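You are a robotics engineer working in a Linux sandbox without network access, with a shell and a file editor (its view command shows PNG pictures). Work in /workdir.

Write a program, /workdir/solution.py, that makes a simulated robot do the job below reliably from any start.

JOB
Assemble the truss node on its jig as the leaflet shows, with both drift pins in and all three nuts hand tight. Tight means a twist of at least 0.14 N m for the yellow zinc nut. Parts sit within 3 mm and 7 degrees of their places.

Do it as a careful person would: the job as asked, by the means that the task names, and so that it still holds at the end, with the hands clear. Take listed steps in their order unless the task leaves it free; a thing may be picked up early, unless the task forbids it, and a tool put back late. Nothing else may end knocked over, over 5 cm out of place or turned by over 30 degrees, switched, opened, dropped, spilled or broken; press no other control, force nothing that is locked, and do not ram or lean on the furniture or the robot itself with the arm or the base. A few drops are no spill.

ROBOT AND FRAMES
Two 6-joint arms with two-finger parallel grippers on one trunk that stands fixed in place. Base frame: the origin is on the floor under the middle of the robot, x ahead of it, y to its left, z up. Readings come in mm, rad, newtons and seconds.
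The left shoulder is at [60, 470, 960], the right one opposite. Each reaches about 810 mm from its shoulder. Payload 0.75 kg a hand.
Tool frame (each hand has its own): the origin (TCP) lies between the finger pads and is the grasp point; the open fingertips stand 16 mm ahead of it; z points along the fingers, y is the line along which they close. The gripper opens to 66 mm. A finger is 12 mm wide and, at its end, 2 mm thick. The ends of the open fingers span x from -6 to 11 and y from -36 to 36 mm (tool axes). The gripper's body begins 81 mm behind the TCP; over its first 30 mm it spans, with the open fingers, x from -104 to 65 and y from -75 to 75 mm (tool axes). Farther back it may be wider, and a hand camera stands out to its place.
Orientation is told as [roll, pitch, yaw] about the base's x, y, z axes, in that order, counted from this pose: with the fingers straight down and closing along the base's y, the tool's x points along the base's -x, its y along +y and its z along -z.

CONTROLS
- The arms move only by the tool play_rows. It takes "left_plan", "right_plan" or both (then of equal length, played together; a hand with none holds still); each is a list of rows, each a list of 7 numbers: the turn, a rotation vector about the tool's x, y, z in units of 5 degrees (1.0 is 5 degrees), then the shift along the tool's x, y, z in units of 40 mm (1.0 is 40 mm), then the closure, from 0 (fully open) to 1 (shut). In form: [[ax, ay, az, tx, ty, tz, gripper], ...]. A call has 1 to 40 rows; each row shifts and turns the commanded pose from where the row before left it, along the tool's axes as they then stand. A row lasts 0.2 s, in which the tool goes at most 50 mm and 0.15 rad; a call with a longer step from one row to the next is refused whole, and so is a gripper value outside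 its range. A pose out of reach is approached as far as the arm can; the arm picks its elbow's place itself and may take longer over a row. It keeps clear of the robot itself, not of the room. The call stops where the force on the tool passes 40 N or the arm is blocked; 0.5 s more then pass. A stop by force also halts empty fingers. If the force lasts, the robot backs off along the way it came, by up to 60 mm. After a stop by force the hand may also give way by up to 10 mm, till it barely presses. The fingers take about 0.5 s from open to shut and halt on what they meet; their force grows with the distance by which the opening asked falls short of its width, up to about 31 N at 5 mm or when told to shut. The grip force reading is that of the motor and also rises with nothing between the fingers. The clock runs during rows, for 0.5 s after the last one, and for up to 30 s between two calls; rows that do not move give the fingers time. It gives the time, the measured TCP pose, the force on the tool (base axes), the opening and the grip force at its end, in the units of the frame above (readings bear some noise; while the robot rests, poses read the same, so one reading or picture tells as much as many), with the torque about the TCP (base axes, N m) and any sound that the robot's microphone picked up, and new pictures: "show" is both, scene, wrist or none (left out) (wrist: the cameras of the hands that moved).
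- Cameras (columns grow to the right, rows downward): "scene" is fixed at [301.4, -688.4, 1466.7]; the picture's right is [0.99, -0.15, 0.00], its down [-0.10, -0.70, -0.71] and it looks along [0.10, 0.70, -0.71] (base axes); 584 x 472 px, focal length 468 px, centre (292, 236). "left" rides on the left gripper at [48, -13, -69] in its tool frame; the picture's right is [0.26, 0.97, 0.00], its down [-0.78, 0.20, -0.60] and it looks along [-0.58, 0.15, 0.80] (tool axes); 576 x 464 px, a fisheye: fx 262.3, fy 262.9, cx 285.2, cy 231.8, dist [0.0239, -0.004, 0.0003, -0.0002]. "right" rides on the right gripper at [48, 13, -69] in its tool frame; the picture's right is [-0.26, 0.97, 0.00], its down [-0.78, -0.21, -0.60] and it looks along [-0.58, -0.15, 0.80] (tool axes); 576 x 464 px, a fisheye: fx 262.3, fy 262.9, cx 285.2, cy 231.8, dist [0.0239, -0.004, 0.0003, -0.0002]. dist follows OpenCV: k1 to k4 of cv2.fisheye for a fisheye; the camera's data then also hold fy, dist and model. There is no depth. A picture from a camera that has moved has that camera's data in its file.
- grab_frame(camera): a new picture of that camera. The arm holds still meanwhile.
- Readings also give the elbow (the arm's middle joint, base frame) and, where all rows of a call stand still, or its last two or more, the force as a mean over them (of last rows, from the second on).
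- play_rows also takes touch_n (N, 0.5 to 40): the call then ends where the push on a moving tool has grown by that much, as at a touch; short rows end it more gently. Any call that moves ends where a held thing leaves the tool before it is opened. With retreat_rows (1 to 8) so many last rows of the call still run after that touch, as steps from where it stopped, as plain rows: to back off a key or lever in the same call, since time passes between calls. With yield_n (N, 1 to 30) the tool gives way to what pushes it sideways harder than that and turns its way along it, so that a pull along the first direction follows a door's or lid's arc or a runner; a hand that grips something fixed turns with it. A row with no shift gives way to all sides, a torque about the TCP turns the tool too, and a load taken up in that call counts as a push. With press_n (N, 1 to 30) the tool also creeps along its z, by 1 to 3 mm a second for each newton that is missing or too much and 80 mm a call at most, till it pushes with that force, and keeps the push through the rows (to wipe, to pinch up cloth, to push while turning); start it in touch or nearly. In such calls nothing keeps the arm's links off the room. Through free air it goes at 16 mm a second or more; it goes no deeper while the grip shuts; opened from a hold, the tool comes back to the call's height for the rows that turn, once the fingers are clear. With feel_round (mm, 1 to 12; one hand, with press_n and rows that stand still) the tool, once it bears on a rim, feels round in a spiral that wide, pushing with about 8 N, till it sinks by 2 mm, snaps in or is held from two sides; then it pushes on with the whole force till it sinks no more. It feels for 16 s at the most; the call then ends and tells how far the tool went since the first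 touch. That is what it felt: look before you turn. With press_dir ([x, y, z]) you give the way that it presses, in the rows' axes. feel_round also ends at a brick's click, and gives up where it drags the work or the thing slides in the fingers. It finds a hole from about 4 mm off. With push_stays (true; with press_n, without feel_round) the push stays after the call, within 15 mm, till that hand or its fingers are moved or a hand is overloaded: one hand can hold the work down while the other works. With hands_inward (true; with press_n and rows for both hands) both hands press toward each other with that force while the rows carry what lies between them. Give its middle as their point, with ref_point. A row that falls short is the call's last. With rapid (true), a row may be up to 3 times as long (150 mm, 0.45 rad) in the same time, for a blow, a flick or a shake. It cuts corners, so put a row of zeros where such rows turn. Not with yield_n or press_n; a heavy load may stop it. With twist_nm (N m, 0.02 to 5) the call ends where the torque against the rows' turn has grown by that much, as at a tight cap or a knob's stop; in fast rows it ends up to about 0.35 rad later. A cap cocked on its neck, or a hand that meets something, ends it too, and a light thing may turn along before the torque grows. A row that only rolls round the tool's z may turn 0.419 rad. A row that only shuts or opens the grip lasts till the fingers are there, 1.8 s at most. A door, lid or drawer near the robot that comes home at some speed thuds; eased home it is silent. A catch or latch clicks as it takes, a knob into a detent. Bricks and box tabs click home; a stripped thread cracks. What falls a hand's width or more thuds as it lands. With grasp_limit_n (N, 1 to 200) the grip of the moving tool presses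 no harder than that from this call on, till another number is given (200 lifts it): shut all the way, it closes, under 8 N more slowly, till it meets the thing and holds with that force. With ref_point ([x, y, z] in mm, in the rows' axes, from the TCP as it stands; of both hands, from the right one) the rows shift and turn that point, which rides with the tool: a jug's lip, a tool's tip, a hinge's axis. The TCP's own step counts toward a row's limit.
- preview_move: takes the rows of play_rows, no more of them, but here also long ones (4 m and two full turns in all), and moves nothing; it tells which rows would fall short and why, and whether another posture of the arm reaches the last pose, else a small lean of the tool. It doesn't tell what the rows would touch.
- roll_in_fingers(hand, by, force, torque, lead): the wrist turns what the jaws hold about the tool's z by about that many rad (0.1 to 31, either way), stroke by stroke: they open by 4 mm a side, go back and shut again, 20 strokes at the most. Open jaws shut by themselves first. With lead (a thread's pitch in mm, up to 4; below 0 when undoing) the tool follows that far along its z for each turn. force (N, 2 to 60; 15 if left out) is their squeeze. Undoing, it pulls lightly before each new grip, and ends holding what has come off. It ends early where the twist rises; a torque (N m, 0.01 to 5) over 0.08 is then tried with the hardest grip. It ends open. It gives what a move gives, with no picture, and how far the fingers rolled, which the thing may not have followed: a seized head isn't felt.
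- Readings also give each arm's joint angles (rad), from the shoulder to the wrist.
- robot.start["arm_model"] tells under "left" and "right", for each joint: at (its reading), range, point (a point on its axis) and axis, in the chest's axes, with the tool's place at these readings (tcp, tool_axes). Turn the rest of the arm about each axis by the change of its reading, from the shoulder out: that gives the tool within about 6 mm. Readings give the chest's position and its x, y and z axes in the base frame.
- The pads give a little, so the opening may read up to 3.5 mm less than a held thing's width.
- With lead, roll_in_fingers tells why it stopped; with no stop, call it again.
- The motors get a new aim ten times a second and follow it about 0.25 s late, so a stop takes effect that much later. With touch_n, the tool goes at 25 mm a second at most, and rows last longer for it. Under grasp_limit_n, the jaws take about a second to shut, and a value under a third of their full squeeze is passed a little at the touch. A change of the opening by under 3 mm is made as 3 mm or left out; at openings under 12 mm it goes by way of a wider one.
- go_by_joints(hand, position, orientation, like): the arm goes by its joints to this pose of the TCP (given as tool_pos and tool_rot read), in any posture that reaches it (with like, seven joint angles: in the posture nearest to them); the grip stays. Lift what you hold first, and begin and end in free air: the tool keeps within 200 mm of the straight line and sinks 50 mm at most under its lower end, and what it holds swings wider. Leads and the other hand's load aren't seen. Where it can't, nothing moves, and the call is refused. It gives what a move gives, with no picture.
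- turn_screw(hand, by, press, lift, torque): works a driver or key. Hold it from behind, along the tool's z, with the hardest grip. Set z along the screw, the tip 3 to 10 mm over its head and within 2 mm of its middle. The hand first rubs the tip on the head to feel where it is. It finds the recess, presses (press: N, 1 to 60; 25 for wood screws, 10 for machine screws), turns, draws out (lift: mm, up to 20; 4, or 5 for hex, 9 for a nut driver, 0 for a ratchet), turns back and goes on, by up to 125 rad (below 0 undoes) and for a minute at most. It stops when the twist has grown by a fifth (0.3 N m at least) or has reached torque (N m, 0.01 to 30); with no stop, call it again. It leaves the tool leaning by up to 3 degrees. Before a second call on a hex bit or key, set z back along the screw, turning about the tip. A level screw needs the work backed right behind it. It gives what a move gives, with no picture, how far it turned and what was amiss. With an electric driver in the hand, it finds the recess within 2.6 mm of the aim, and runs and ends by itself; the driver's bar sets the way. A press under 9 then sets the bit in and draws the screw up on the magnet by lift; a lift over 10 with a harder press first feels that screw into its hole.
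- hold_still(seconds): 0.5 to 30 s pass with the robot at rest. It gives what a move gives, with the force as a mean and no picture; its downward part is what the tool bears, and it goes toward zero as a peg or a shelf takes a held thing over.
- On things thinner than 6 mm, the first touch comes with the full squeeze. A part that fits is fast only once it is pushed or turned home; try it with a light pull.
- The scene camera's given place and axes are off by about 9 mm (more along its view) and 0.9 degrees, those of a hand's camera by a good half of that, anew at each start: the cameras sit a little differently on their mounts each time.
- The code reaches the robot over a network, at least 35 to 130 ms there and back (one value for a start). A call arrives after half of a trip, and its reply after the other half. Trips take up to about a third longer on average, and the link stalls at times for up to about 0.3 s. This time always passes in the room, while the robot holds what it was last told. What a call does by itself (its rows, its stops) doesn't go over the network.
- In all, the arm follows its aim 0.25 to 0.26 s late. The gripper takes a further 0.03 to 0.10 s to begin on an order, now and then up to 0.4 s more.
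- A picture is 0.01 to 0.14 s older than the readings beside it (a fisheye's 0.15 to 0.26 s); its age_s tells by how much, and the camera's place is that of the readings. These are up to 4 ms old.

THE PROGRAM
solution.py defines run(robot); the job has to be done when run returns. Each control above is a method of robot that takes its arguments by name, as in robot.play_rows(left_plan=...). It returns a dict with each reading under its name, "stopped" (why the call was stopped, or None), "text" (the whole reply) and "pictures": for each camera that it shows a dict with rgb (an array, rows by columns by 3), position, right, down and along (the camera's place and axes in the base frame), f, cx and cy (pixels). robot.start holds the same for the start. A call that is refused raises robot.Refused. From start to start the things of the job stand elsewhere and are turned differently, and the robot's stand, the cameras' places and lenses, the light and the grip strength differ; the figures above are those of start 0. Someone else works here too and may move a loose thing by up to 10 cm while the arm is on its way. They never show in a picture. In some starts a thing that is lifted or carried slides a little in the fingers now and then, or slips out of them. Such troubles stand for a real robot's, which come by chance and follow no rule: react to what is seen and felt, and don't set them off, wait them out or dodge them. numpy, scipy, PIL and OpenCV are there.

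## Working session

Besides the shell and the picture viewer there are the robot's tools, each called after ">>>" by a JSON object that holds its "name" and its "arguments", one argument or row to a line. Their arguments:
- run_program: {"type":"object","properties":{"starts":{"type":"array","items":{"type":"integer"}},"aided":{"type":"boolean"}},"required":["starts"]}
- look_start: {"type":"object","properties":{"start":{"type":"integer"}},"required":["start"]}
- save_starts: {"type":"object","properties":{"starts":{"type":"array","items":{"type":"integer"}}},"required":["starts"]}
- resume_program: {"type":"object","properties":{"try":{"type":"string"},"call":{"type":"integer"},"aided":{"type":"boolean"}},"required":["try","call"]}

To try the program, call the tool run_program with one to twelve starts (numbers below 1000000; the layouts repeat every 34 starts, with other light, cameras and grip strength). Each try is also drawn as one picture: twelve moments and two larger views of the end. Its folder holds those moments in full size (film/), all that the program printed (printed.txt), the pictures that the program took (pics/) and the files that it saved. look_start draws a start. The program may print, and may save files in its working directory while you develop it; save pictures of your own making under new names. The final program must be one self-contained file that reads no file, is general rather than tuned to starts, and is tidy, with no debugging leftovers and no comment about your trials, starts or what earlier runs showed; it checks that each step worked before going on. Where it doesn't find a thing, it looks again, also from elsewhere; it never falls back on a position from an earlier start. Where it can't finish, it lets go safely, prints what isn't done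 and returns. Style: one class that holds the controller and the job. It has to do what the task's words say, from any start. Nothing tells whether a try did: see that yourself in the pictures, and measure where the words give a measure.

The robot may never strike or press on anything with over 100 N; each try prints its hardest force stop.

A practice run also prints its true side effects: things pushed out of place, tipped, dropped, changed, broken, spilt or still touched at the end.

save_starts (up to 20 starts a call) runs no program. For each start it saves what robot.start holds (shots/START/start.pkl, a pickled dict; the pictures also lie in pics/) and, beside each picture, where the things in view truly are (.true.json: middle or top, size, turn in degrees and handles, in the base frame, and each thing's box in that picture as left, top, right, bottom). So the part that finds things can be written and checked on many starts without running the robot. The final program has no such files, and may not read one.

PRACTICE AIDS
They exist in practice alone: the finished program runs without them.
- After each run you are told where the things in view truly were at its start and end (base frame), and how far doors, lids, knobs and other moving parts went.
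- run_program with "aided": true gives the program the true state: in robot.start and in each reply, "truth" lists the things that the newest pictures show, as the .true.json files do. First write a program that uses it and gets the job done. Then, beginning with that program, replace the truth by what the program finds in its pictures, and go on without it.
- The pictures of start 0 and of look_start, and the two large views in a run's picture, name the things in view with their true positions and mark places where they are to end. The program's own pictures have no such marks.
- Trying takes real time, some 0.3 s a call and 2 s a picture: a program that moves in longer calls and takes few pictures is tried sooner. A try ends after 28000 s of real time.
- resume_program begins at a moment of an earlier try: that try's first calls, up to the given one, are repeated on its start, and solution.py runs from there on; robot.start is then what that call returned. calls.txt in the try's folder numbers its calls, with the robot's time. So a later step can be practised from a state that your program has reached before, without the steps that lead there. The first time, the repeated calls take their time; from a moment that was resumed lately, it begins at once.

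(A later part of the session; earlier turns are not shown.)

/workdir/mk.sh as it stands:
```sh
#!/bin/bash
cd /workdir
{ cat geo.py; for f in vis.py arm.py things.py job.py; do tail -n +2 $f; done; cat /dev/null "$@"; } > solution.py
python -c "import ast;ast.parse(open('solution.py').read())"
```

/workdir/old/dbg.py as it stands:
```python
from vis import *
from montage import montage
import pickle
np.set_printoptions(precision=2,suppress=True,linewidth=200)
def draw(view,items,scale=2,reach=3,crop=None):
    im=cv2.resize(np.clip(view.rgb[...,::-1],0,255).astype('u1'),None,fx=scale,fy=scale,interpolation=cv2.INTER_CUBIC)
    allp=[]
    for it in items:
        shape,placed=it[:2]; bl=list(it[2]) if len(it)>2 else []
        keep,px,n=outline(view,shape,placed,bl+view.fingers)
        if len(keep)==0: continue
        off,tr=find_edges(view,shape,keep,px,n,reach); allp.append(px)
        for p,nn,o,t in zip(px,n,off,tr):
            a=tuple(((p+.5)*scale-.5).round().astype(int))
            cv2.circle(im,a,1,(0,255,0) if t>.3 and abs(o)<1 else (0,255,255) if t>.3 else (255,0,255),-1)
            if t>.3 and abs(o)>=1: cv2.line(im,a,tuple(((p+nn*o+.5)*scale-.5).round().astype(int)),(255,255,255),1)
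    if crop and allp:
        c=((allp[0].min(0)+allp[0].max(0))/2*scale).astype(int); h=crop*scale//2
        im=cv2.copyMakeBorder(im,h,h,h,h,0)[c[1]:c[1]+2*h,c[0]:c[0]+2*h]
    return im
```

```bash
cd /workdir && cat things.py dev.py replay.py dbg.py
```

```text
from arm import *


# ---------------------------------------------------------------- the jig; its origin is under the chord's middle

TABLE = 740.0
PLATE_TOP, GUSSET_TOP, CHORD_TOP, STUD_TOP = 12.0, 36.0, 52.0, 58.5
TUBE_LINE, LEFT_LINE, RIGHT_LINE = rot_z(0.0), rot_z(45 * DEGREE), rot_z(-45 * DEGREE)
STUDS = [TUBE_LINE @ shift(75), LEFT_LINE @ shift(95), RIGHT_LINE @ shift(95)]
SOCKETS = [LEFT_LINE @ shift(225), RIGHT_LINE @ shift(195)]
PITCH = 1.75


def make_jig():
    plate = oblong(-29.6, 224.6, -195, 195)
    pieces = [
        solid([ring(plate, 0), ring(plate, PLATE_TOP - 0.8), ring(plate - 0.8 * np.sign(plate), PLATE_TOP)], BLUE, 5),
        moved(prism(oblong(PLATE_TOP, CHORD_TOP, -24.9, 24.9, 1.7), -180, 180, RED, step=5),
              pose((0, 0, 0), [[0, 1, 0], [0, 0, 1], [1, 0, 0]])),
        prism([(24, -115), (59.7, -115), (101.7, -73), (101.7, 73), (59.7, 115), (24, 115)], 27.7, GUSSET_TOP, RED),
        block(188.3, 205.3, -25.5, 25.5, PLATE_TOP, 22, BLUE, creases=True),
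        block(188.3, 205.3, 19.1, 25.5, 22, 40, BLUE, creases=True),
        block(188.3, 205.3, -25.5, -19.1, 22, 40, BLUE, creases=True)]
    stud = solid([ring(circle(radius, 16), z) for radius, z in ((5.95, GUSSET_TOP), (5.95, 55.5), (5.1, STUD_TOP))],
                 GREY, step=2.5, creases=True)
    pieces += [moved(stud, frame) for frame in STUDS]
    for x, y, _ in place_of(np.array(SOCKETS)):
        pieces += [block(x - 18.8, x + 18.8, y - 18.8, y + 18.8, PLATE_TOP, GUSSET_TOP, BLUE, creases=True),
                   bore(6.75, PLATE_TOP, GUSSET_TOP, BLUE, (x, y))]
    return join(*pieces)


def jig_probe(shape):
    spots = grid(np.arange(-20, 220, 17), np.arange(-187, 190, 22))
    red = distance(ring(spots, 32), shape.hulls[1:3]) < -4
    blue = distance(ring(spots, 32), shape.hulls[1:3]) > 15
    around = thinned(block(-45, 240, -210, 210, 0, 1, step=10).points, 25)
    return make_probe(np.vstack([ring(spots[red], GUSSET_TOP), ring(spots[blue], PLATE_TOP)]),
                      np.repeat([RED, BLUE], [red.sum(), blue.sum()]), around, BLUE)


JIG = Record(shape=make_jig())
JIG.probe = jig_probe(JIG.shape)
JIG_COLOUR = np.array([4.62, 4.73, 4.82])  # the mean of the logarithms of its blue and its red in white light

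# The leaflet leans back from its front edge, where its origin is.
LEAFLET = Record(
    shape=solid([ring(oblong(0, 195, -212, 212), 0), ring(oblong(132, 140, -212, 212), 268)], GREY, 20),
    probe=make_probe(
        [(z / 2, y, z) for z in (5, 20, 60, 130, 200) for y in np.linspace(-204, 204, 9)], GREY,
        [(-10, y, 0) for y in np.linspace(-200, 200, 12)] + [(z / 2, y, z) for y in (-225, 225) for z in (3, 20, 60)],
        GREY))


# ---------------------------------------------------------------- the parts; z is along a part's hole or a pin

def grip(at, tilt, depth=TIP[2], offset=TIP[0]):
    """The tool's pose when it closes along y on the point at, which lies this far along the fingers."""
    return shift(*at) @ rot_y(tilt) @ DOWN @ shift(-offset, 0, -depth)


def flat_grips(width, bottom, limit, edge=0.0, cost=0.0, base=np.eye(4)):
    """Grips on a flat part with the fingertips' lower corner at the height bottom: pose, width and cost of each.

    In a tilted grip that corner comes nearer to the part's middle by edge.
    """
    grips = []
    for tilt in np.arange(-limit, limit + 1, 5) * DEGREE:
        toward = np.clip(tilt / (10 * DEGREE), -1, 1) * edge
        height = bottom + 5 * np.abs(np.sin(tilt)) - toward * np.sin(tilt)
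        grips.append((base @ grip((0, 0, height), tilt, offset=TIP[0] - toward), width, cost + (tilt / 0.5) ** 2))
    return grips


def make_kind(name, count, paint, shape, holes, mass, twins, variants, stances, grips):
    """A kind of part.

    holes: their places along x. twins: turns that leave the part as it was. variants: turns that its paint alone
    hardly shows. stances: ways it may lie, each with the lowest and highest its middle may be over the table.
    """
    corners = np.vstack([hull.corners for hull in shape.hulls])
    half, random = corners.max(0), np.random.default_rng(0)
    cloud = random.uniform(-half - 7, half + 7, (20000, 3))
    outside = distance(cloud, shape.hulls)
    level = np.abs(cloud[:, 2]) < (2 if holes else np.inf)
    metal = level & (outside < -0.7) & np.all([length(cloud[:, :2] - (x, 0)) > 6.8 for x in holes], axis=0)
    probe = make_probe(cloud[metal][:40], paint, cloud[level & (outside > 3) & (outside < 7)][:40], paint)
    frames, widths, costs = (np.array(column) for column in zip(*grips))
    return Record(name=name, count=count, paint=paint, shape=shape, mass=mass, twins=twins, variants=variants,
                  stances=stances, grips=Record(frames=frames, widths=widths, costs=costs), half=half, probe=probe,
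                  area=4 * np.sort(half)[1:].prod(), points=thinned(np.vstack([corners, shape.points]), 5))


def either_way_up(frames):
    return np.concatenate([frames, rot_x(np.pi) @ frames])


def make_tube():
    tab = prism([(-80, -17), (-77, -19.9), (-3, -19.9), (-3, 19.9), (-77, 19.9), (-80, 17)], -3.9, 3.9, RED,
                creases=True)
    pipe = moved(prism(circle(16.85, 40), -20, 80, RED, creases=True), rot_y(np.pi / 2))
    grips = [(shift(10) @ rot_x(roll) @ rot_z(flip) @ grip((0, 0, 0), tilt, 6, 2.5), 33.7,
              (tilt / 0.6) ** 2 + roll ** 2)
             for roll in np.arange(-60, 61, 10) * DEGREE for tilt in np.arange(-40, 41, 10) * DEGREE
             for flip in (0, np.pi)]
    variants = (rot_z(turns(2))[:, None] @ rot_x(np.array([0, -35, 35]) * DEGREE)).reshape(-1, 4, 4)
    return make_kind('tube strut', 1, RED, join(tab, pipe, bore(6.75, -3.9, 3.9, RED, (-60, 0))), [-60], 0.38,
                     rot_x(turns(2)), variants, [(rot_x(roll * DEGREE), 15, 50) for roll in (-38, 0, 38)], grips)


def make_brace(name, paint, half, mass):
    holes = [20 - half, half - 20]
    shape = join(prism(oblong(0.2 - half, half - 0.2, -19.8, 19.8, 3), -3.95, 3.95, paint),
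                 *(bore(6.85, -3.95, 3.95, paint, (x, 0)) for x in holes))
    return make_kind(name, 1, paint, shape, holes, mass, either_way_up(rot_z(turns(2))), rot_z(turns(1)),
                     [(np.eye(4), 3, 58)], flat_grips(40, -6.0, 45) + flat_grips(40, -3.2, 45, cost=0.3))


def make_pin():
    shape = solid([ring(circle(radius, 16), z) for radius, z in ((3.9, -42.5), (6.3, -27.5), (6.3, 27.5), (3.9, 42.5))],
                  DARK, step=2)
    grips = [(grip((0, 0, station), tilt, depth, 2.5), 12.6, tilt ** 2 + (depth > 7) * 0.3 + abs(station - 14) / 100)
             for station in (4, 14, 22) for depth in (7, 13) for tilt in np.arange(-70, 71, 10) * DEGREE]
    return make_kind('drift pin', 2, DARK, shape, [], 0.07, rot_z(turns(24)), rot_z(turns(1)),
                     [(np.eye(4), 52, 55), (rot_y(np.pi / 2), 5, 58)], grips)


def make_washer():
    shape = join(prism(circle(14.05), -1.5, 1.5, GREY), bore(6.4, -1.5, 1.5, GREY))
    return make_kind('washer', 3, GREY, shape, [0], 0.01, either_way_up(rot_z(turns(24))), rot_z(turns(1)),
                     [(np.eye(4), 1, 55)], flat_grips(28, -3.5, 30, 2.5) + flat_grips(28, -1.4, 30, 2.5, 0.5))


def make_nut():
    shape = join(prism(circle(10.95, 6), -4.9, 4.9, ZINC, step=2, creases=True), bore(5.9, -4.9, 4.9, ZINC))
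    grips = flat_grips(19, -3.0, 35, 1.5) + flat_grips(21.9, -3.0, 55, 1.5, 3.0, rot_z(np.pi / 6))
    grips += flat_grips(19, -3.0, 20, 0, 0.7, shift(3.5)) + flat_grips(19, -3.0, 20, 0, 0.7, shift(-3.5))
    return make_kind('nut', 3, ZINC, shape, [0], 0.015, either_way_up(rot_z(turns(6))), rot_z(turns(18)[:3]),
                     [(np.eye(4), 4, 20), (np.eye(4), 20, 64), (rot_x(np.pi / 2), 8, 25)], grips)


TUBE, PIN, WASHER, NUT = make_tube(), make_pin(), make_washer(), make_nut()
LONG_BRACE, SHORT_BRACE = make_brace('long brace', GREY, 85, 0.41), make_brace('short brace', YELLOW, 70, 0.33)
KINDS = [LONG_BRACE, SHORT_BRACE, WASHER, TUBE, PIN, NUT]

# The wooden stands hardly show on the wooden table; they are placed by the parts on their seats.
HOLDER = Record(shape=join(block(-110.5, 114.5, -85, 85, 0, 10), block(54, 114.5, -85, 85, 10, 40),
                           block(-3, 3, -80, 80, 10, 18)),
                seats=[(WASHER, (0, y, 19.5)) for y in (-58, 0, 58)] + [(PIN, (85, y, 52.5)) for y in (-40, 40)])
REST = Record(shape=join(block(-125, 125, -100, 100, 0, 8), block(-122, 41, 40, 50, 8, 21),
                         block(-122, 41, -50, -40, 8, 21), block(53, 122, -45, -35, 8, 21)),
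              seats=[(LONG_BRACE, (-85, 0, 25)), (SHORT_BRACE, (0, 0, 25))])


def make_steps():
    """The leaflet's steps: each part's place on the jig, the stud or socket it meets, and how far down it slides."""
    def step(name, kind, line, along, height, axis, entry):
        return Record(name=name, kind=kind, frame=line @ shift(along, 0, height), axis=place_of(axis), entry=entry)

    steps = [step('tube strut', TUBE, TUBE_LINE, 135, 40, STUDS[0], 22.5),
             step('long brace', LONG_BRACE, LEFT_LINE, 160, 40, STUDS[1], 22.5),
             step('short brace', SHORT_BRACE, RIGHT_LINE, 145, 40, STUDS[2], 22.5)]
    steps += [step(side + ' drift pin', PIN, socket, 0, 54.5, socket, 32) for side, socket in zip(('left', 'right'), SOCKETS)]
    for kind, height, entry in ((WASHER, 45.5, 14.5), (NUT, 52, 11.5)):
        steps += [step(f'{side} {kind.name}', kind, stud, 0, height, stud, entry)
                  for side, stud in zip(('middle', 'left', 'right'), STUDS)]
    return steps


def make_spots(kind):
    """Where a part may be put down for a new grip, on the chord or before it: poses on the jig and their costs."""
    stance = rot_y(np.pi / 2) if kind is PIN else np.eye(4)
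    headings = {'tube strut': np.array([-90, 90]) * DEGREE, 'washer': turns(1), 'nut': turns(12)[:2]}
    rows = [(-68, 0, 0.5)] * (kind.name in headings) + [(0, CHORD_TOP, 0)] * (kind is not TUBE)
    spots = [(shift(x, y, z + np.abs(stance[2, :3]) @ kind.half) @ rot_z(yaw) @ stance, cost + np.sin(yaw) ** 2 * (kind is PIN))
             for x, z, cost in rows for y in np.arange(-150, 151, 20) for yaw in headings.get(kind.name, turns(16))]
    return np.array([frame for frame, _ in spots]), np.array([cost for _, cost in spots])


import pickle, time, traceback
class Logged:
    def __init__(s, robot):
        s.r = robot; s.start = robot.start; s.Refused = robot.Refused; s.job = None
        s.log = [dict(name='start', k={}, o=s.strip(robot.start))]
    def strip(s, o):
        o = dict(o)
        o['pictures'] = {c: {**{k: v for k, v in p.items() if k != 'rgb'}, 'png': cv2.imencode('.png', p['rgb'], [16, 1])[1].tobytes()} for c, p in (o.get('pictures') or {}).items()}
        return o
    def note(s, what, **k): s.log.append(dict(name='note', what=what, **k))
    def __getattr__(s, name):
        def call(**k):
            j = s.job
            state = {a.name: dict(aim=a.aim, drift=a.drift, offsets=a.offsets.copy(), held=a.held.kind.name if a.held else None) for a in j.arms} if j else None
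            stack = [f.name for f in traceback.extract_stack()[:-1] if f.filename == __file__] if '__file__' in globals() else [f.name for f in traceback.extract_stack()[-9:-1]]
            try: o = getattr(s.r, name)(**k)
            except Exception as e:
                s.log.append(dict(name='refused', k=k, e=str(e))); raise
            s.log.append(dict(name=name, k=k, o=s.strip(o), state=state, stack=stack, cpu=time.process_time()))
            return o
        return call
def run(robot):
    r = Logged(robot)
    try:
        r.job = Job(r); r.job.run()
    except Exception:
        print(traceback.format_exc()[-900:])
    finally:
        pickle.dump(r.log, open('log.pkl', 'wb'))
class Job(TrussJob):
    def note(s, what, **k): s.robot.note(what, **k)
    def match(s, view, kind, guess, doubt, blockers):
        fit = super().match(view, kind, guess, doubt, blockers)
        if not hasattr(view, 'index'): view.index = None
        return fit
    def snap(s, arm):
        v = super().snap(arm); v.index = sum(e['name'] != 'note' for e in getattr(s.robot, 'log', [0])) - 1; s.lastview = v; return v
    def look(s, arm):
        before = s.tool(arm); v = super().look(arm); d = to_twist(inverse(before) @ s.tool(arm))
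        s.note('jig', view=v.index, arm=arm.name, share=v.fit.share, count=v.fit.count, placed=v.fit.placed, change=d, camera=arm.camera, frame=v.frame, jig=s.jig.frame)
        return v
    def see_held(s, arm):
        before = arm.held.frame; super().see_held(arm); v = s.lastview; f = v.held_fit
        s.note('held', view=v.index, kind=arm.held.kind.name, share=f.share, count=f.count, placed=inverse(arm.camera) @ arm.held.frame, change=to_twist(arm.held.frame @ inverse(before)), width=arm.width, frame=arm.held.frame)
    def inspect(s, arm, part, *a):
        before = part.frame
        try: super().inspect(arm, part, *a)
        finally:
            v = s.lastview; t = v.trial
            s.note('inspect', view=v.index, kind=part.kind.name, share=t.share, count=t.count, placed=inverse(v.frame) @ t.frame, change=place_of(t.frame) - place_of(before), frame=t.frame, onjig=inverse(s.jig.frame) @ t.frame)
    def go(s, arm, tool, *a, **k):
        super().go(arm, tool, *a, **k)
        s.note('go', by=traceback.extract_stack()[-2].name, miss=s.miss(arm, tool, carry(tool, [TIP])[0]), turn=to_twist(inverse(tool) @ s.tool(arm))[3:], z=tool[2, 3])
    def follow(s, arm, way, *a, **k):
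        q0 = arm.joints; super().follow(arm, way, *a, **k)
        s.note('follow', arm=arm.name, q0=q0, way=np.atleast_2d(way), q=arm.joints, aim=arm.aim, drift=arm.drift, load=arm.load, by=traceback.extract_stack()[-2].name, free=k.get('free', a[2] if len(a) > 2 else True))
    def plan(s, part, step, arms):
        t = time.process_time(); m = super().plan(part, step, arms)
        s.note('plan', kind=part.kind.name, held=bool(part.arm), arm=m.arm.name, cost=m.cost, step=m.step.name if m.step else None, target=m.target, tool=m.tool, took=time.process_time() - t)
        return m
    def find_parts(s, views, kinds):
        super().find_parts(views, kinds)
        s.note('parts', parts=[(p.kind.name, p.frame, p.share) for p in s.parts], jig=s.jig.frame)
from dbg import *
from job import *
def load(run):
    d=run if os.path.isdir(run) else sorted(glob.glob(f'/workdir/runs/{run}*'))[0]
    return pickle.load(open(d+'/log.pkl','rb'))
def full(o):
    o=dict(o); o['pictures']={c:{**p,'rgb':cv2.imdecode(np.frombuffer(p['png'],'u1'),1)} for c,p in o['pictures'].items()}
    return o
class End(BaseException): pass
class Replay:
    class Refused(Exception): pass
    def __init__(s,log,stop=None):
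        s.calls=[e for e in log if e['name']!='note']; s.start=full(s.calls[0]['o']); s.i=0; s.stop=stop or len(s.calls)
    def note(s,*a,**k): pass
    def __getattr__(s,name):
        def call(**k):
            s.i+=1
            if s.i>=s.stop: raise End('end of log')
            e=s.calls[s.i]
            if e['name']!=name: raise End(f'diverged at {s.i}: {name} vs {e["name"]}')
            return full(e['o'])
        return call
NAMES={'tube strut':'tube strut','long brace':'long flat brace','short brace':'short flat brace','drift pin':'drift pin','washer':'large washer','nut':'yellow zinc nut'}
def truth(start):
    out={}
    for f in glob.glob(f'/workdir/shots/{start%34}/pics/*.true.json'):
        for t in json.load(open(f))['things']: out[(t['name'],tuple(t['centre']))]=t
    return list(out.values())
from things import *
from montage import montage
import pickle, json, glob, os, sys, time
np.set_printoptions(precision=2,suppress=True,linewidth=200)
def draw(view,items,scale=2,reach=3,crop=None,gamma=1):
    im=cv2.resize(np.clip(255*(view.rgb[...,::-1]/255)**gamma,0,255).astype('u1'),None,fx=scale,fy=scale,interpolation=cv2.INTER_CUBIC)
    allp=[]
    for it in items:
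        shape,placed=it[:2]; bl=list(it[2]) if len(it)>2 else view.fingers
        keep,px,n=outline(view,shape,placed,bl)
        if len(keep)==0: continue
        off,tr=find_edges(view,shape,keep,px,n,reach); allp.append(px)
        for p,nn,o,t in zip(px,n,off,tr):
            a=tuple(((p+.5)*scale-.5).round().astype(int))
            cv2.circle(im,a,1 if scale>1.2 else 0,(0,255,0) if t>.3 and abs(o)<1 else (0,255,255) if t>.3 else (255,0,255),-1)
    if crop:
        c=(np.clip(project(view,items[0][1][:3,3]),0,[575,463])*scale).astype(int); h=int(crop*scale//2)
        im=cv2.copyMakeBorder(im,h,h,h,h,0)[c[1]:c[1]+2*h,c[0]:c[0]+2*h]
    return im
```

```bash
cd /workdir && sed -n 1,300p job.py
```

```text
from things import *


# ---------------------------------------------------------------- the job

class TrussJob:
    """Both arms, what is known of the bench, and the steps of the leaflet."""

    SURVEY = [(320, 110, 960, -20), (490, 110, 960, -30), (570, 370, 960, 0), (380, 390, 960, 0)]
    PARKING = (330, 450, 950, 0)
    HOVER = 45.0  # how far above its grip the hand looks at a part
    GAP = 5.0  # between a part and each finger, before the grip

    def __init__(self, robot):
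        self.robot, self.random = robot, np.random.default_rng(0)
        self.arms = [self.make_arm('left', 1, 0), self.make_arm('right', -1, 12)]
        self.jig, self.furniture, self.parts = None, [], []
        # The covariance of what is calibrated: for each arm its joints' offsets and its camera's mount, then the jig.
        self.doubt = block_diag(*[np.eye(6) * (2 * DEGREE) ** 2, spread(5, 0.6)] * 2, spread((15, 15, 0.3), (0.03, 0.03, 3)))
        self.take_readings(robot.start)

    # ------------------------------------------------------------ moving

    @staticmethod
    def make_arm(name, side, first):
        return Record(name=name, side=side, shoulder=np.array([60.0, 470 * side, 960]), offsets=np.zeros(6),
                      slot=slice(first, first + 6), camera_slot=slice(first + 6, first + 12), camera=None,
                      gains=np.ones(3, np.float32), aim=None, drift=np.zeros(6), opening=WIDEST, held=None, load=0.0,
                      parked=True)

    def take_readings(self, reply):
        for arm in self.arms:
            arm.joints, arm.width = read_joints(arm, reply), reply[arm.name + '_width']

    def tool(self, arm):
        return forward(arm, arm.joints + arm.offsets)

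    def solve(self, arm, tools):
        """The joint readings at which the tool truly has these poses."""
        return backward(arm, tools) - arm.offsets

    def lead(self, arm, joints):
        """How far the aims must lead these joint angles, friction aside."""
        return arm.drift + sag(arm, joints, arm.load)

    def play(self, arm, aims, opening):
        """Sends the motors through these aims, one to a row unless the step is too long for one."""
        way = [arm.aim]
        for aim in aims:
            step = to_twist(inverse(forward(arm, way[-1])) @ forward(arm, aim))
            way += list(np.linspace(way[-1], aim, 2 + int(max(length(step[:3]) / 46, length(step[3:]) / 0.14)))[1:])
        for first in range(0, len(way) - 1, 40):
            batch = np.array(way[first:first + 41])
            tools = forward(arm, batch)
            steps = to_twist(inverse(tools[:-1]) @ tools[1:])
            rows = np.c_[steps[:, 3:] / (5 * DEGREE), steps[:, :3] / 40, np.full(len(steps), 1 - opening / WIDEST)]
            reply = self.robot.play_rows(**{arm.name + '_plan': rows.tolist()})
            self.take_readings(reply)
            arm.aim, arm.opening = batch[-1], opening
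            if reply['stopped']:
                self.set_aim(arm, arm.joints + self.lead(arm, arm.joints) - arm.drift)
                raise RuntimeError(f"the {arm.name} arm was stopped: {reply['stopped']}")

    def set_aim(self, arm, aim):
        """Rows only add to the commanded pose, so small errors gather in it; this sets it outright."""
        tool = forward(arm, aim)
        angles = Rotation.from_matrix((tool @ DOWN)[:3, :3]).as_euler('xyz')
        self.take_readings(self.robot.go_by_joints(hand=arm.name, position=place_of(tool).tolist(),
                                                   orientation=angles.tolist(), like=np.insert(aim, 2, 0).tolist()))
        arm.aim, arm.drift = aim, np.zeros(6)

    def follow(self, arm, way, pace=28.0, opening=None, free=True):
        """Goes through these joint angles at so many mm a row, with the aims leading by sag and friction."""
        way = np.vstack([arm.joints, np.clip(way, JOINTS_LOW - 0.08, JOINTS_HIGH + 0.02)])
        legs = np.maximum(length(np.diff(place_of(forward(arm, way)), axis=0)) / pace,
                          np.abs(np.diff(way, axis=0)) @ (0.8, 0.8, 0.8, 0.8, 0.8, 1) / 0.11)
        along = np.r_[0, np.cumsum(legs + 1e-6)]
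        speeds = np.r_[0.3, 0.7, np.ones(int(along[-1])), 0.6, 0.25][-2 - int(2 * along[-1]):]
        joints = np.array([np.interp(np.cumsum(speeds) / speeds.sum() * along[-1], along, column)
                           for column in way.T]).T
        lean_in = np.clip((arm.aim - arm.joints - self.lead(arm, arm.joints)) / FRICTION, -1, 1)
        aims, turning, run = [], arm.joints, np.zeros(6)
        for row in joints:
            moves = (np.abs(row - turning) > 0.001) | ((row - turning) * run > 0)
            run = np.where(moves, np.where((row - turning) * run > 0, run, 0) + row - turning, run)
            lean_in, turning = np.where(moves, np.sign(run), lean_in), np.where(moves, row, turning)
            aims.append(turning + self.lead(arm, row) + FRICTION * lean_in)
        self.play(arm, aims + aims[-1:], arm.opening if opening is None else opening)
        self.loosen(arm, 0.0003 + 0.002 * min(np.abs(way[-1] - way[0]).sum(), 1) if self.jig else 0)
        if free:
            lag = arm.aim - arm.joints - self.lead(arm, arm.joints)
            arm.drift = arm.drift + np.where(np.abs(run) > 0.004, 0.7 * (lag - FRICTION * lean_in),
                                             lag - np.clip(lag, -1.3 * FRICTION, 1.3 * FRICTION))

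    def go(self, arm, tool, pace=15.0, opening=None, free=True):
        """Takes the tool straight to this pose."""
        start, shares = self.tool(arm), np.linspace(0, 1, 7)[1:, None]
        self.follow(arm, self.solve(arm, start @ from_twist(shares * to_twist(inverse(start) @ tool))), pace, opening, free)

    def miss(self, arm, tool, point):
        """How far this point would be from its place, if it rode with the tool to where the tool now is."""
        return carry(self.tool(arm) @ inverse(tool), [point])[0] - point

    def settle(self, arm, tool, point, within, pace=15.0, opening=None):
        """Goes to a pose, and again while friction leaves the point further off than so many mm along x, y and z."""
        for _ in range(4):
            self.go(arm, tool, pace, opening)
            if length(self.miss(arm, tool, point) / within) < 1:
                break

    def travel(self, arm, tool, opening=None):
        """Goes to a pose over everything on the table, no higher than it must."""
        for other in self.arms:
            if other is not arm and not other.parked:
                self.park(other)
        self.set_aim(arm, arm.aim - arm.drift)
        ends, hulls = np.array([self.tool(arm), tool]), self.obstacles() if self.jig else []
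        points = hand_points(max(arm.opening, arm.width, opening or 0))
        if arm.held:
            points = np.vstack([points, carry(arm.held.frame, arm.held.kind.points)])
        for rise in (0, 20, 45, 75, 110, 150):
            raised = shift(z=np.maximum(ends[:, 2, 3].min() + rise - ends[:, 2, 3], 0)) @ ends
            way = np.linspace(*self.solve(arm, raised), 30)
            swept = carry(forward(arm, way + arm.offsets), points)
            room = np.minimum(nearness(swept, hulls, 25), swept[..., 2] - TABLE).min(1)
            if (room > np.minimum(np.linspace(10, 80, 30), np.linspace(80, 10, 30)).clip(0, 20)).all():
                break
        arm.parked = False
        self.follow(arm, [*way, self.solve(arm, tool)], 28 if arm.held else 35, opening)

    @staticmethod
    def stand(arm, x, y, z, yaw):
        """An upright pose of the tool, given for the left arm and mirrored for the right."""
        return shift(x, y * arm.side, z) @ rot_z(yaw * arm.side * DEGREE) @ DOWN

    def park(self, arm):
        self.travel(arm, self.stand(arm, *self.PARKING))
        arm.parked = True

    def set_fingers(self, arm, opening):
        self.play(arm, [arm.aim] * 2, opening)

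    def set_load(self, arm, load):
        self.loosen(arm, 0.015 * abs(load - arm.load))
        arm.load = load

    # ------------------------------------------------------------ calibrating

    def loosen(self, arm, angle):
        """Allows for the joints' offsets changing with posture and load."""
        self.doubt[arm.slot, arm.slot] += np.eye(6) * angle ** 2

    def snap(self, arm):
        view = make_view(self.robot.grab_frame(camera=arm.name)['pictures'][arm.name], arm.gains)
        if arm.camera is None:
            arm.camera = inverse(self.tool(arm)) @ view.frame
        view.arm, view.joints, view.width = arm, arm.joints, arm.width
        return self.place_view(view)

    def place_view(self, view):
        """Puts the view where the latest calibration has it."""
        arm = view.arm
        view.frame = forward(arm, view.joints + arm.offsets) @ arm.camera
        view.fingers = moved_hulls(fingers(view.width).hulls, inverse(arm.camera))
        return view

    def obstacles(self, *ignored):
        """The hulls of the jig, the stands, the leaflet and the parts that lie somewhere, in the base frame."""
        bodies = [self.jig] + self.furniture + [part for part in self.parts if not part.arm]
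        return [hull for body in bodies if not any(body is other for other in ignored)
                for hull in moved_hulls(body.kind.shape.hulls, body.frame)]

    def blockers(self, view, body):
        """What may hide a body in this view, in the camera's frame."""
        hulls, held = view.fingers + moved_hulls(self.obstacles(body), inverse(view.frame)), view.arm.held
        if held and held is not body:
            hulls += moved_hulls(held.kind.shape.hulls, inverse(view.arm.camera) @ held.frame)
        return hulls

    def match(self, view, kind, guess, doubt, blockers):
        """Fits a shape near a guess in the camera's frame; if that goes badly, its paint is searched for first."""
        fit = track(view, kind.shape, guess, doubt, blockers)
        if fit.share < 0.65:
            start, _ = climb([view], kind.probe, view.frame @ guess, doubt, self.random)
            other = track(view, kind.shape, guess, doubt, blockers, start=inverse(view.frame) @ start)
            fit = other if other.count > fit.count else fit
        return fit

    def calibrate(self, view, kind, guess, slope, blockers, least):
        """Learns offsets, mounts and the jig's pose from a fit of the fingers or the jig, if enough edges match."""
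        back = adjoint(inverse(guess))
        slope[:, view.arm.camera_slot] = -back
        expected = slope @ self.doubt @ slope.T + back @ spread(0.15, 0.07) @ back.T
        fit = view.fit = self.match(view, kind, guess, expected, blockers)
        if fit.share < 0.4 or fit.count < least:
            return False
        change, self.doubt = absorb(self.doubt, slope, expected, guess, fit)
        for arm in self.arms:
            arm.offsets = arm.offsets + change[arm.slot]
            arm.camera = arm.camera @ from_twist(change[arm.camera_slot])
        if self.jig:
            nudge = self.jig.frame @ from_twist(change[-6:]) @ inverse(self.jig.frame)
            for body in [self.jig] + self.furniture + [part for part in self.parts if not part.arm]:
                body.frame = nudge @ body.frame
        self.place_view(view)
        return True

    def calibrate_on_fingers(self, view):
        hand = Record(shape=fingers(view.width), probe=finger_probe(view.width))
        bare = Record(**{**vars(view), 'fingers': [], 'open': None})
        return self.calibrate(bare, hand, inverse(view.arm.camera), np.zeros((6, len(self.doubt))), [], 90)

    def calibrate_on_jig(self, view, least=60):
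        arm, guess = view.arm, inverse(self.place_view(view).frame) @ self.jig.frame
        slope = np.eye(len(self.doubt))[-6:]
        slope[:, arm.slot] = -adjoint(inverse(arm.camera @ guess)) @ tool_jacobian(arm, view.joints + arm.offsets)
        return self.calibrate(view, JIG, guess, slope, self.blockers(view, self.jig), least)

    def find_upright(self, kind, views, low, high):
        """The best pose on the table, within these bounds of x, y and yaw, and its evidence."""
        x, y, yaw = self.random.uniform(low, high, (3000, 3)).T
        poses = shift(x, y, TABLE) @ rot_z(yaw)
        start = poses[evidence(views, kind.probe, poses).argmax()]
        return climb(views, kind.probe, start, spread((15, 20, 0.01), (0.01, 0.01, 4)), self.random)

    def find_jig(self, views):
        """Finds the cameras' mounts from the fingers, then the jig, and from that the joints' offsets."""
        for view in views:
            self.calibrate_on_fingers(view)
        frame, score = self.find_upright(JIG, [self.place_view(view) for view in views], (250, -250, -0.4),
                                         (500, 250, 0.4))
        if score < 1:
            return False
        self.jig = Record(kind=JIG, frame=frame)
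        views = sorted(views, key=lambda view: -evidence([view], JIG.probe, frame[None])[0])
        for arm in self.arms:
            self.balance(arm, [view for view in views if view.arm is arm])
        missed = [view for view in views if not self.calibrate_on_jig(view, 200)]
        missed = [view for view in missed if not self.calibrate_on_jig(view)]
        return all(sum(view.arm is arm for view in views) > sum(view.arm is arm for view in missed)
                   for arm in self.arms)

    def balance(self, arm, views):
        """Sets the camera's colour gains so that the jig's two paints look as they should."""
        logs = []
        for paint in (BLUE, RED):
            points = carry(self.jig.frame, JIG.probe.points[(JIG.probe.paint == paint) & (JIG.probe.weight > 0)])
            colours = np.vstack([colours_at(view, points, paint) for view in views])
            if len(colours) < 10:
                return
            logs.append(np.median(np.log(colours + 4), 0))
        gains = np.exp(JIG_COLOUR - np.mean(logs, 0)).astype(np.float32)
        arm.gains = arm.gains * gains
        for view in views:
            view.rgb, view.paints = view.rgb * gains, None

    # ------------------------------------------------------------ finding the parts

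    def see(self, view, part, noise=0.15):
        """Fits a part to a view whose own place is good to so many mm, and takes the result if it is sound."""
        guess = inverse(view.arm.camera if part.arm else view.frame) @ part.frame
        back = adjoint(inverse(guess))
        expected = part.doubt + back @ spread(noise, noise / 5) @ back.T
        fit = self.match(view, part.kind, guess, expected, self.blockers(view, part.source or part))
        if fit.share > 0.35 and fit.count > 8:
            change, part.doubt = absorb(part.doubt, np.eye(6), expected, guess, fit)
            part.frame = part.frame @ from_twist(change)
        return fit

    def examine(self, kind, frame, views, mm, noise, source=None):
        """The best fit to the views of a part that lies near this pose: flat or upright, unless it plainly leans."""
        weights = np.array([evidence([view], kind.probe, frame[None])[0] for view in views])
        views = [views[i] for i in np.argsort(-weights)[:3] if weights[i] > 0.25 * weights.max()] or views[:1]
        starts = [(frame @ variant, 1.0) for variant in kind.variants]
        if kind is not TUBE and (lean(frame) < 25 * DEGREE or kind is NUT):
            starts += [(levelled(frame) @ variant, 1.2) for variant in kind.variants]
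        trials = []
        for start, bonus in starts:
            tilt = 0.3 if bonus > 1 else 10
            trial = Record(kind=kind, frame=start, doubt=spread(mm, (tilt, tilt, 10)), arm=None, source=source,
                           step=None)
            fits = [self.see(view, trial, noise) for view in views]
            trial.count = sum(fit.count for fit in fits)
            trial.share = trial.count / max(sum(fit.seen for fit in fits), 12)
            trials.append((trial.count * bonus, trial))
        return max(trials, key=lambda pair: pair[0])[1]

    def candidates(self, kind, views):
        """Poses where the views show the paint and outline of this kind, the likeliest first."""
        obstacles, poses, doubts, found = self.obstacles(), [], [], []
        alike = [hull for hull in obstacles if hull.paint == kind.paint or (hull.paint, kind.paint) == (YELLOW, ZINC)]
        views = [without(view, alike) for view in views]
        for stance, low, high in kind.stances:
            count, rise = (20 if kind.half.max() < 20 else 100), np.abs(stance[2, :3]) @ kind.half / 2
            spots = np.vstack([painted_spots(view, kind.paint, TABLE + low, TABLE + high + rise, kind.area, count,
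                                             self.random) for view in views])
            spots = spots[(np.abs(spots[:, :2] - (500, 0)) < (370, 700)).all(1) & (distance(spots, obstacles) > -3)]
            spots[:, 2] = np.minimum(spots[:, 2], TABLE + high)
            poses += list(shift(*spots.T) @ rot_z(self.random.uniform(0, 2 * np.pi, len(spots))) @ stance)
            doubts += [spread(np.minimum(2 + kind.half / 8, (high - low) / 2), 2 if high - low < 5 else 8)] * len(spots)
```

```bash
cd /workdir && sed -n 300,600p job.py
```

```text
            doubts += [spread(np.minimum(2 + kind.half / 8, (high - low) / 2), 2 if high - low < 5 else 8)] * len(spots)
        poses = np.reshape(poses, (-1, 4, 4))
        scores = evidence(views, kind.probe, poses)
        while len(found) < 2 * kind.count + 3 and scores.max(initial=0) > 0.15:
            best = scores.argmax()
            found.append(climb(views, kind.probe, poses[best], doubts[best], self.random, 8, 100))
            scores[distance(carry(inverse(found[-1][0]), place_of(poses)), kind.shape.hulls) < 8] = 0
            scores[length(place_of(poses) - place_of(poses[best])) < 12] = 0
        return sorted(found, key=lambda pair: -pair[1])

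    def gaps(self, points, *ignored):
        """How far each point is from the table and from all that stands on it."""
        return np.minimum(distance(points, self.obstacles(*ignored)), points[..., 2] - TABLE)

    def is_free(self, kind, frame):
        """Whether a part could be at this pose: not within another thing, and not one that is known already."""
        inside = self.gaps(carry(frame, kind.probe.points[kind.probe.weight > 0])) < -4
        others = [length(place_of(part.frame) - place_of(frame)) for part in self.parts
                  if part.kind is kind and not part.arm]
        return inside.mean() < (0.55 if kind is PIN and lean(frame) < 0.3 else 0.25) and min(others, default=99) > 15

    def missing(self, kind):
        return kind.count - sum(part.kind is kind for part in self.parts)

    def find_parts(self, views, kinds):
        """Adds the missing parts of these kinds that the views show."""
        for kind in filter(self.missing, kinds):
            found = []
            for frame, score in self.candidates(kind, views):
                if score > 0.4 and self.is_free(kind, frame):
                    part = self.examine(kind, frame, views, 4, 1.0)
                    afloat = kind is NUT and self.gaps(carry(part.frame, kind.points)).min() > 7
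                    part.score = part.count * score * (0.7 if lean(part.frame) > 0.2 else 1) * (0.4 if afloat else 1)
                    found.append(part)
            for part in sorted(found, key=lambda part: -part.score):
                if self.missing(kind) and part.share > 0.3 and self.is_free(kind, part.frame):
                    self.parts.append(part)
            self.find_stands()

    def find_stands(self):
        """Places each stand so that as many loose parts as possible lie on its seats."""
        for stand in (HOLDER, REST):
            pairs = [(np.array(seat), place_of(part.frame)) for kind, seat in stand.seats
                     for part in self.parts if part.kind is kind and not part.arm]
            known = next((body for body in self.furniture if body.kind is stand), None)
            frames = [known.frame] if known else []
            for (seat_a, at_a), (seat_b, at_b) in combinations(pairs, 2):
                yaw = wrap(np.arctan2(*(at_b - at_a)[1::-1]) - np.arctan2(*(seat_b - seat_a)[1::-1]))
                if abs(yaw) < 70 * DEGREE and length(seat_b - seat_a) > 1:
                    frames.append(shift(*(at_a + at_b)[:2] / 2, TABLE) @ rot_z(yaw) @ shift(*-(seat_a + seat_b)[:2] / 2))
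            counts = [sum(length(carry(frame, [seat])[0] - at) < 7 for seat, at in pairs) for frame in frames]
            if max(counts, default=0) >= 2:
                self.furniture = [body for body in self.furniture if body is not known]
                self.furniture.append(Record(kind=stand, frame=frames[np.argmax(counts)]))

    def look(self, arm):
        view = self.snap(arm)
        self.calibrate_on_jig(view)
        return view

    def look_round(self, arm, lift=0):
        views = []
        for x, y, z, yaw in self.SURVEY:
            self.travel(arm, self.stand(arm, x, y, z + lift, yaw), WIDEST)
            views.append(self.look(arm) if self.jig else self.snap(arm))
        return views

    def survey(self):
        for arm in self.arms:
            self.set_aim(arm, self.solve(arm, self.stand(arm, *self.PARKING)))
        views = [view for arm in self.arms for view in self.look_round(arm)]
        if not self.find_jig(views):
            raise RuntimeError("the jig wasn't found")
        views = [self.place_view(view) for view in views]
        frame, score = self.find_upright(LEAFLET, views, (560, -300, -0.5), (850, 300, 0.5))
        if score > 1:
            self.furniture.append(Record(kind=LEAFLET, frame=frame))
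        self.find_parts(views, KINDS)

    def forget(self, part):
        self.parts = [other for other in self.parts if other is not part]

    def search(self, kind):
        """Looks round for a missing part, beginning with the arm that worked last."""
        for arm in sorted(self.arms, key=lambda arm: arm.parked):
            if self.missing(kind):
                self.find_parts([self.place_view(view) for view in self.look_round(arm, -20)], [kind])

    def inspect(self, arm, part, mm=4.0):
        """Takes a close look at a part that lies somewhere; if it isn't where it was, it is searched for."""
        view = self.look(arm)
        found = view.trial = self.examine(part.kind, part.frame, [view], mm, 0.15, part)
        if found.share > 0.45 and found.count > 20:
            part.frame, part.doubt = found.frame, found.doubt
            return
        self.forget(part)
        self.find_parts([view], [part.kind])
        raise RuntimeError(f"the {part.kind.name} isn't where it was")

    # ------------------------------------------------------------ planning

    def reach_costs(self, arm, tools):
        """The cost of the arm's posture at each pose of the tool and a little above it."""
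        costs = np.full(tools.shape[:-2], np.inf)
        near = length(place_of(tools) - HAND * tools[..., :3, 2] - arm.shoulder) < 606
        costs[near] = strain(self.solve(arm, tools[near])) + 0.3 * strain(self.solve(arm, shift(z=30) @ tools[near]))
        return costs

    def crowding(self, tools, widths, hulls):
        """The cost of what is near the hand as it comes down to each of these grips."""
        def room(points):
            return np.minimum(nearness(points, hulls, 6), points[..., 2] - TABLE).min(-1)

        wide = carry(tools, hand_points(widths + 2 * self.GAP))
        tips = carry(tools, hand_points(widths))[:, np.flatnonzero(hand_points(0)[:, 2] > 10)]
        touch = np.minimum(room(wide), room(tips))
        side = np.min([room(wide + (0, 0, rise)) for rise in (5, 14, 28)] + [room(tips + (0, 0, 5))], 0)
        return np.where((touch > -1.5) & (side > -0.5), 3 * ramp(touch, 0, -1.5) + 4 * ramp(side, 4.5, -0.5) ** 2, np.inf)

    def holds(self, arm, kind, frames, grips, hulls=None):
        """For each of the frames and each grip: the least cost among the part's twins, and that twin."""
        seats = kind.twins[:, None] @ grips.frames
        axes = (frames[0] @ seats)[..., 2, :3]
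        twins, which = np.nonzero((axes[..., 2] < -0.3) & (np.abs(axes[..., 1]) < 0.6))
        tools = frames[:, None] @ seats[twins, which]
        costs = self.reach_costs(arm, tools) + 2 * axes[twins, which, 1] ** 2
        if hulls is not None:
            able = np.isfinite(costs)
            costs[able] += self.crowding(tools[able], np.broadcast_to(grips.widths[which], able.shape)[able], hulls)
        table = np.full((len(frames),) + seats.shape[:2], np.inf)
        table[:, twins, which] = costs
        return table.min(1), kind.twins[table.argmin(1)]

    def plan(self, part, step, arms):
        """The cheapest next move of a part by one of these arms: to its step's place, or to a spot for a new grip."""
        kind, hulls = part.kind, self.obstacles(part)
        grips = kind.grips
        if part.arm:
            grips = Record(frames=inverse(part.frame)[None], widths=np.array([part.arm.width]), costs=np.zeros(1))

        def holds(arm, frame, grips):
            costs, twins = self.holds(arm, kind, frame[None], grips, hulls)
            return costs[0], frame @ twins[0]

        def best_move(frame, step, extra):
            moves = []
            for arm, (costs, sources) in zip(arms, starts):
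                onward, targets = holds(arm, frame, grips)
                total = costs + grips.costs + onward + extra
                best = total.argmin()
                moves.append(Record(arm=arm, cost=total[best], tool=sources[best] @ grips.frames[best], step=step,
                                    width=grips.widths[best], target=inverse(self.jig.frame) @ targets[best]))
            return min(moves, key=lambda move: move.cost)

        starts = [(np.zeros(1), np.eye(4)[None]) if part.arm else holds(arm, part.frame, grips) for arm in arms]
        moves = [best_move(self.jig.frame @ step.frame, step, 0)] if step else []
        if step and moves[0].cost < 3:
            return moves[0]
        spots, spot_costs = make_spots(kind)
        spots = self.jig.frame @ spots
        free = nearness(carry(spots, kind.points) + (0, 0, 14), hulls, 13).min(1) > 12
        free &= nearness(carry(spots, kind.points), hulls[len(JIG.shape.hulls):], 20).min(1) > 19
        spots, spot_costs = spots[free], spot_costs[free] + 2.5
        ends = [holds(arm, self.jig.frame @ step.frame, kind.grips)[0] + kind.grips.costs if step else kind.grips.costs
                for arm in self.arms]
        there = np.min([(self.holds(arm, kind, spots, grips)[0] + costs + grips.costs).min(1)
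                        for arm, (costs, _) in zip(arms, starts)], 0)
        onward = np.min([(self.holds(arm, kind, spots, kind.grips)[0] + costs).min(1)
                         for arm, costs in zip(self.arms, ends)], 0)
        for index in np.argsort(there + onward + spot_costs)[:3]:
            rest = min((holds(arm, spots[index], kind.grips)[0] + costs).min() for arm, costs in zip(self.arms, ends))
            moves.append(best_move(spots[index], None, rest + spot_costs[index]))
        return min(moves, key=lambda move: move.cost)

    # ------------------------------------------------------------ handling

    def pick(self, part, step):
        """Looks at a part from just above, grips it and lifts it."""
        move = self.plan(part, step, self.arms)
        for _ in range(3):
            if not np.isfinite(move.cost):
                raise RuntimeError(f'no grip was found for the {part.kind.name}')
            arm, seen_from = move.arm, move.tool
            self.travel(arm, shift(z=self.HOVER) @ move.tool, WIDEST)
            self.inspect(arm, part)
            move = self.plan(part, step, [arm])
            change = to_twist(inverse(seen_from) @ move.tool)
            if np.isfinite(move.cost) and length(change[:3]) < 15 and length(change[3:]) < 0.6:
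                break
        else:
            raise RuntimeError(f"the {part.kind.name} wasn't seen clearly")
        tips = carry(move.tool, [TIP])[0]
        self.go(arm, shift(z=22) @ move.tool, 25)
        self.settle(arm, shift(z=12) @ move.tool, tips, (1.2, 1.2, 3), 10, move.width + 2 * self.GAP)
        self.go(arm, shift(z=-1.0 * (part.kind is WASHER)) @ move.tool, 6, free=False)
        part.frame = inverse(self.tool(arm)) @ part.frame
        self.set_fingers(arm, 0)
        part.frame[1, 3], part.doubt, part.arm, arm.held = 0, spread(2, 4), arm, part
        self.check_grip(arm, move.width)
        self.set_load(arm, part.kind.mass)
        self.go(arm, shift(z=50 if part.kind is PIN else 35) @ self.tool(arm), 12)
        self.check_grip(arm, move.width)
        self.see_held(arm)

    def check_grip(self, arm, width):
        if not -4.5 < arm.width - width < 3.5:
            raise RuntimeError(f"the {arm.held.kind.name} isn't in the {arm.name} hand")

    def see_held(self, arm):
        """Takes a picture to learn how the part sits in the fingers, and where they are over the jig."""
        part, view = arm.held, self.look(arm)
        part.doubt = part.doubt + adjoint(inverse(part.frame)) @ spread((1, 0.2, 1), (0.3, 3, 0.3)) @ adjoint(inverse(part.frame)).T
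        view.held_fit = self.see(view, part, 0.05)

    def place(self, arm, move):
        """Sets the held part down at the move's target, over its stud or into its socket if it has one."""
        part, step = arm.held, move.step
        entry = step.entry if step else 0

        def tool(rise):
            return shift(z=rise) @ self.jig.frame @ move.target @ inverse(part.frame)

        def axis(rise):
            return carry(self.jig.frame, [step.axis + (0, 0, 55) if step else place_of(move.target)])[0]

        self.travel(arm, tool(entry + 22))
        self.see_held(arm)
        self.go(arm, tool(entry + 6), 10)
        for _ in range(5 if step else 0):
            self.see_held(arm)
            self.settle(arm, tool(entry + 3), axis(0), (0.7, 0.7, 2.5), 6)
            self.go(arm, tool(entry - 8), 4, free=False)
            if self.miss(arm, tool(entry - 8), axis(0))[2] < 4:
                break
            self.go(arm, tool(entry + 7), 8)
        else:
            if step:
                raise RuntimeError(f"the {step.name} didn't go on")
        self.go(arm, tool(-1.5), 6, free=False)
        self.set_load(arm, 0)
        self.go(arm, tool(-1.5), 6, free=False)
        self.release(arm, self.jig.frame @ move.target)

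    def release(self, arm, frame):
        part = arm.held
        self.set_fingers(arm, min(arm.width + 2 * self.GAP, WIDEST))
        part.frame, part.arm, arm.held = frame, None, None
        self.set_load(arm, 0)
        self.go(arm, shift(z=self.HOVER) @ self.tool(arm), 12)
        self.set_fingers(arm, WIDEST)
        self.inspect(arm, part, 2.0)

    def offset(self, part, step):
        """How far a part is from its step's place, in mm and in rad."""
        errors = to_twist(inverse(self.jig.frame @ step.frame @ part.kind.twins) @ part.frame)
        return length(errors[0, :3]), length(errors[:, 3:]).min() if part.kind.half[0] > 20 else lean(part.frame)

    def do_step(self, step):
        for _ in range(8):
            try:
                held = [arm.held for arm in self.arms if arm.held]
                loose = held or [part for part in self.parts if part.kind is step.kind and not part.step]
                if not loose:
                    self.search(step.kind)
                    continue
                goal = place_of(self.jig.frame @ step.frame)
                part = min(loose, key=lambda part: length(place_of(part.frame) - goal))
                if not part.arm and self.offset(part, step) < (2.5, 0) and self.offset(part, step)[1] < 5 * DEGREE:
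                    part.step = step
                    return True
                if not part.arm:
                    self.pick(part, step)
                self.place(part.arm, self.plan(part, step, [part.arm]))
            except RuntimeError as mishap:
                print(f'{step.name}: {mishap}')
                if any(arm.held for arm in self.arms):
                    raise
        return False

    def run(self):
        self.survey()
        for step in make_steps()[:8]:
            print(step.name, self.do_step(step))
        for arm in self.arms:
            self.park(arm)


def run(robot):
    TrussJob(robot).run()
```

View /workdir/start0/pics/000_scene.png

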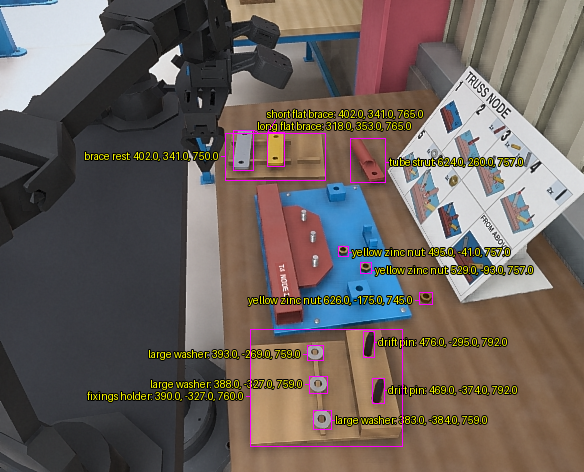

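```bash
cd /workdir && ./mk.sh dev.py
```

```text
(no output)
```

>>> {"name": "run_program", "arguments": {
  "starts": [0]
}}

```text
start 0: the program ran to its end; ended at 96 s after 39 calls; force stops 0; side effects: node strut is still touched; picture: runs/011_start0/film.png
truly, at the start (base frame, mm): long flat brace middle [318.0, 353.0, 765.0], turned -98.0 degrees; short flat brace middle [402.0, 341.0, 765.0], turned -98.0 degrees; tube strut middle [624.0, 260.0, 757.0], turned 4.0 degrees; drift pin middle [476.0, -295.0, 792.0], turned -95.0 degrees; drift pin middle [469.0, -374.0, 792.0], turned -95.0 degrees; large washer middle [393.0, -269.0, 759.0], turned -95.0 degrees; large washer middle [388.0, -327.0, 759.0], turned -95.0 degrees; large washer middle [383.0, -384.0, 759.0], turned -95.0 degrees; yellow zinc nut middle [495.0, -41.0, 757.0], turned -89.0 degrees; yellow zinc nut middle [626.0, -175.0, 745.0], turned -173.0 degrees; yellow zinc nut middle [529.0, -93.0, 757.0], turned 176.0 degrees; brace rest middle [402.0, 341.0, 750.0], turned -98.0 degrees; fixings holder middle [390.0, -327.0, 760.0], turned -95.0 degrees
truly, at the end (base frame, mm): long flat brace middle [318.0, 353.0, 765.0], turned -98.0 degrees; short flat brace middle [402.0, 341.0, 765.0], turned -98.0 degrees; tube strut middle [622.0, 265.0, 764.0], turned 6.0 degrees; drift pin middle [469.0, -374.0, 792.0], turned -95.0 degrees; large washer middle [393.0, -269.0, 759.0], turned -95.0 degrees; large washer middle [388.0, -327.0, 759.0], turned -95.0 degrees; large washer middle [383.0, -384.0, 759.0], turned -95.0 degrees; yellow zinc nut middle [495.0, -41.0, 757.0], turned -89.0 degrees; yellow zinc nut middle [626.0, -175.0, 745.0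], turned -173.0 degrees; yellow zinc nut middle [529.0, -93.0, 757.0], turned 176.0 degrees; brace rest middle [402.0, 341.0, 750.0], turned -98.0 degrees; fixings holder middle [390.0, -327.0, 760.0], turned -95.0 degrees; truss node leaflet middle [776.0, 18.0, 873.0], turned -88.0 degrees
tube strut: the left arm was stopped: stopped in row 8 (left hand): the arm was blocked; the commanded pose is now the measured one
^^^^^^^^
  File "solution.py", line 843, in go
    self.follow(arm, self.solve(arm, start @ from_twist(shares * to_twist(inverse(start) @ tool))), pace, opening, free)
    ~~~~~~~~~~~^^^^^^^^^^^^^^^^^^^^^^^^^^^^^^^^^^^^^^^^^^^^^^^^^^^^^^^^^^^^^^^^^^^^^^^^^^^^^^^^^^^^^^^^^^^^^^^^^^^^^^^^^
  File "solution.py", line 1390, in follow
    q0 = arm.joints; super().follow(arm, way, *a, **k)
                     ~~~~~~~~~~~~~~^^^^^^^^^^^^^^^^^^^
  File "solution.py", line 833, in follow
    self.play(arm, aims + aims[-1:], arm.opening if opening is None else opening)
    ~~~~~~~~~^^^^^^^^^^^^^^^^^^^^^^^^^^^^^^^^^^^^^^^^^^^^^^^^^^^^^^^^^^^^^^^^^^^^
  File "solution.py", line 807, in play
    raise RuntimeError(f"the {arm.name} arm was stopped: {reply['stopped']}")
RuntimeError: the left arm was stopped: stopped in row 8 (left hand): the arm was blocked; the commanded pose is now the measured one
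```

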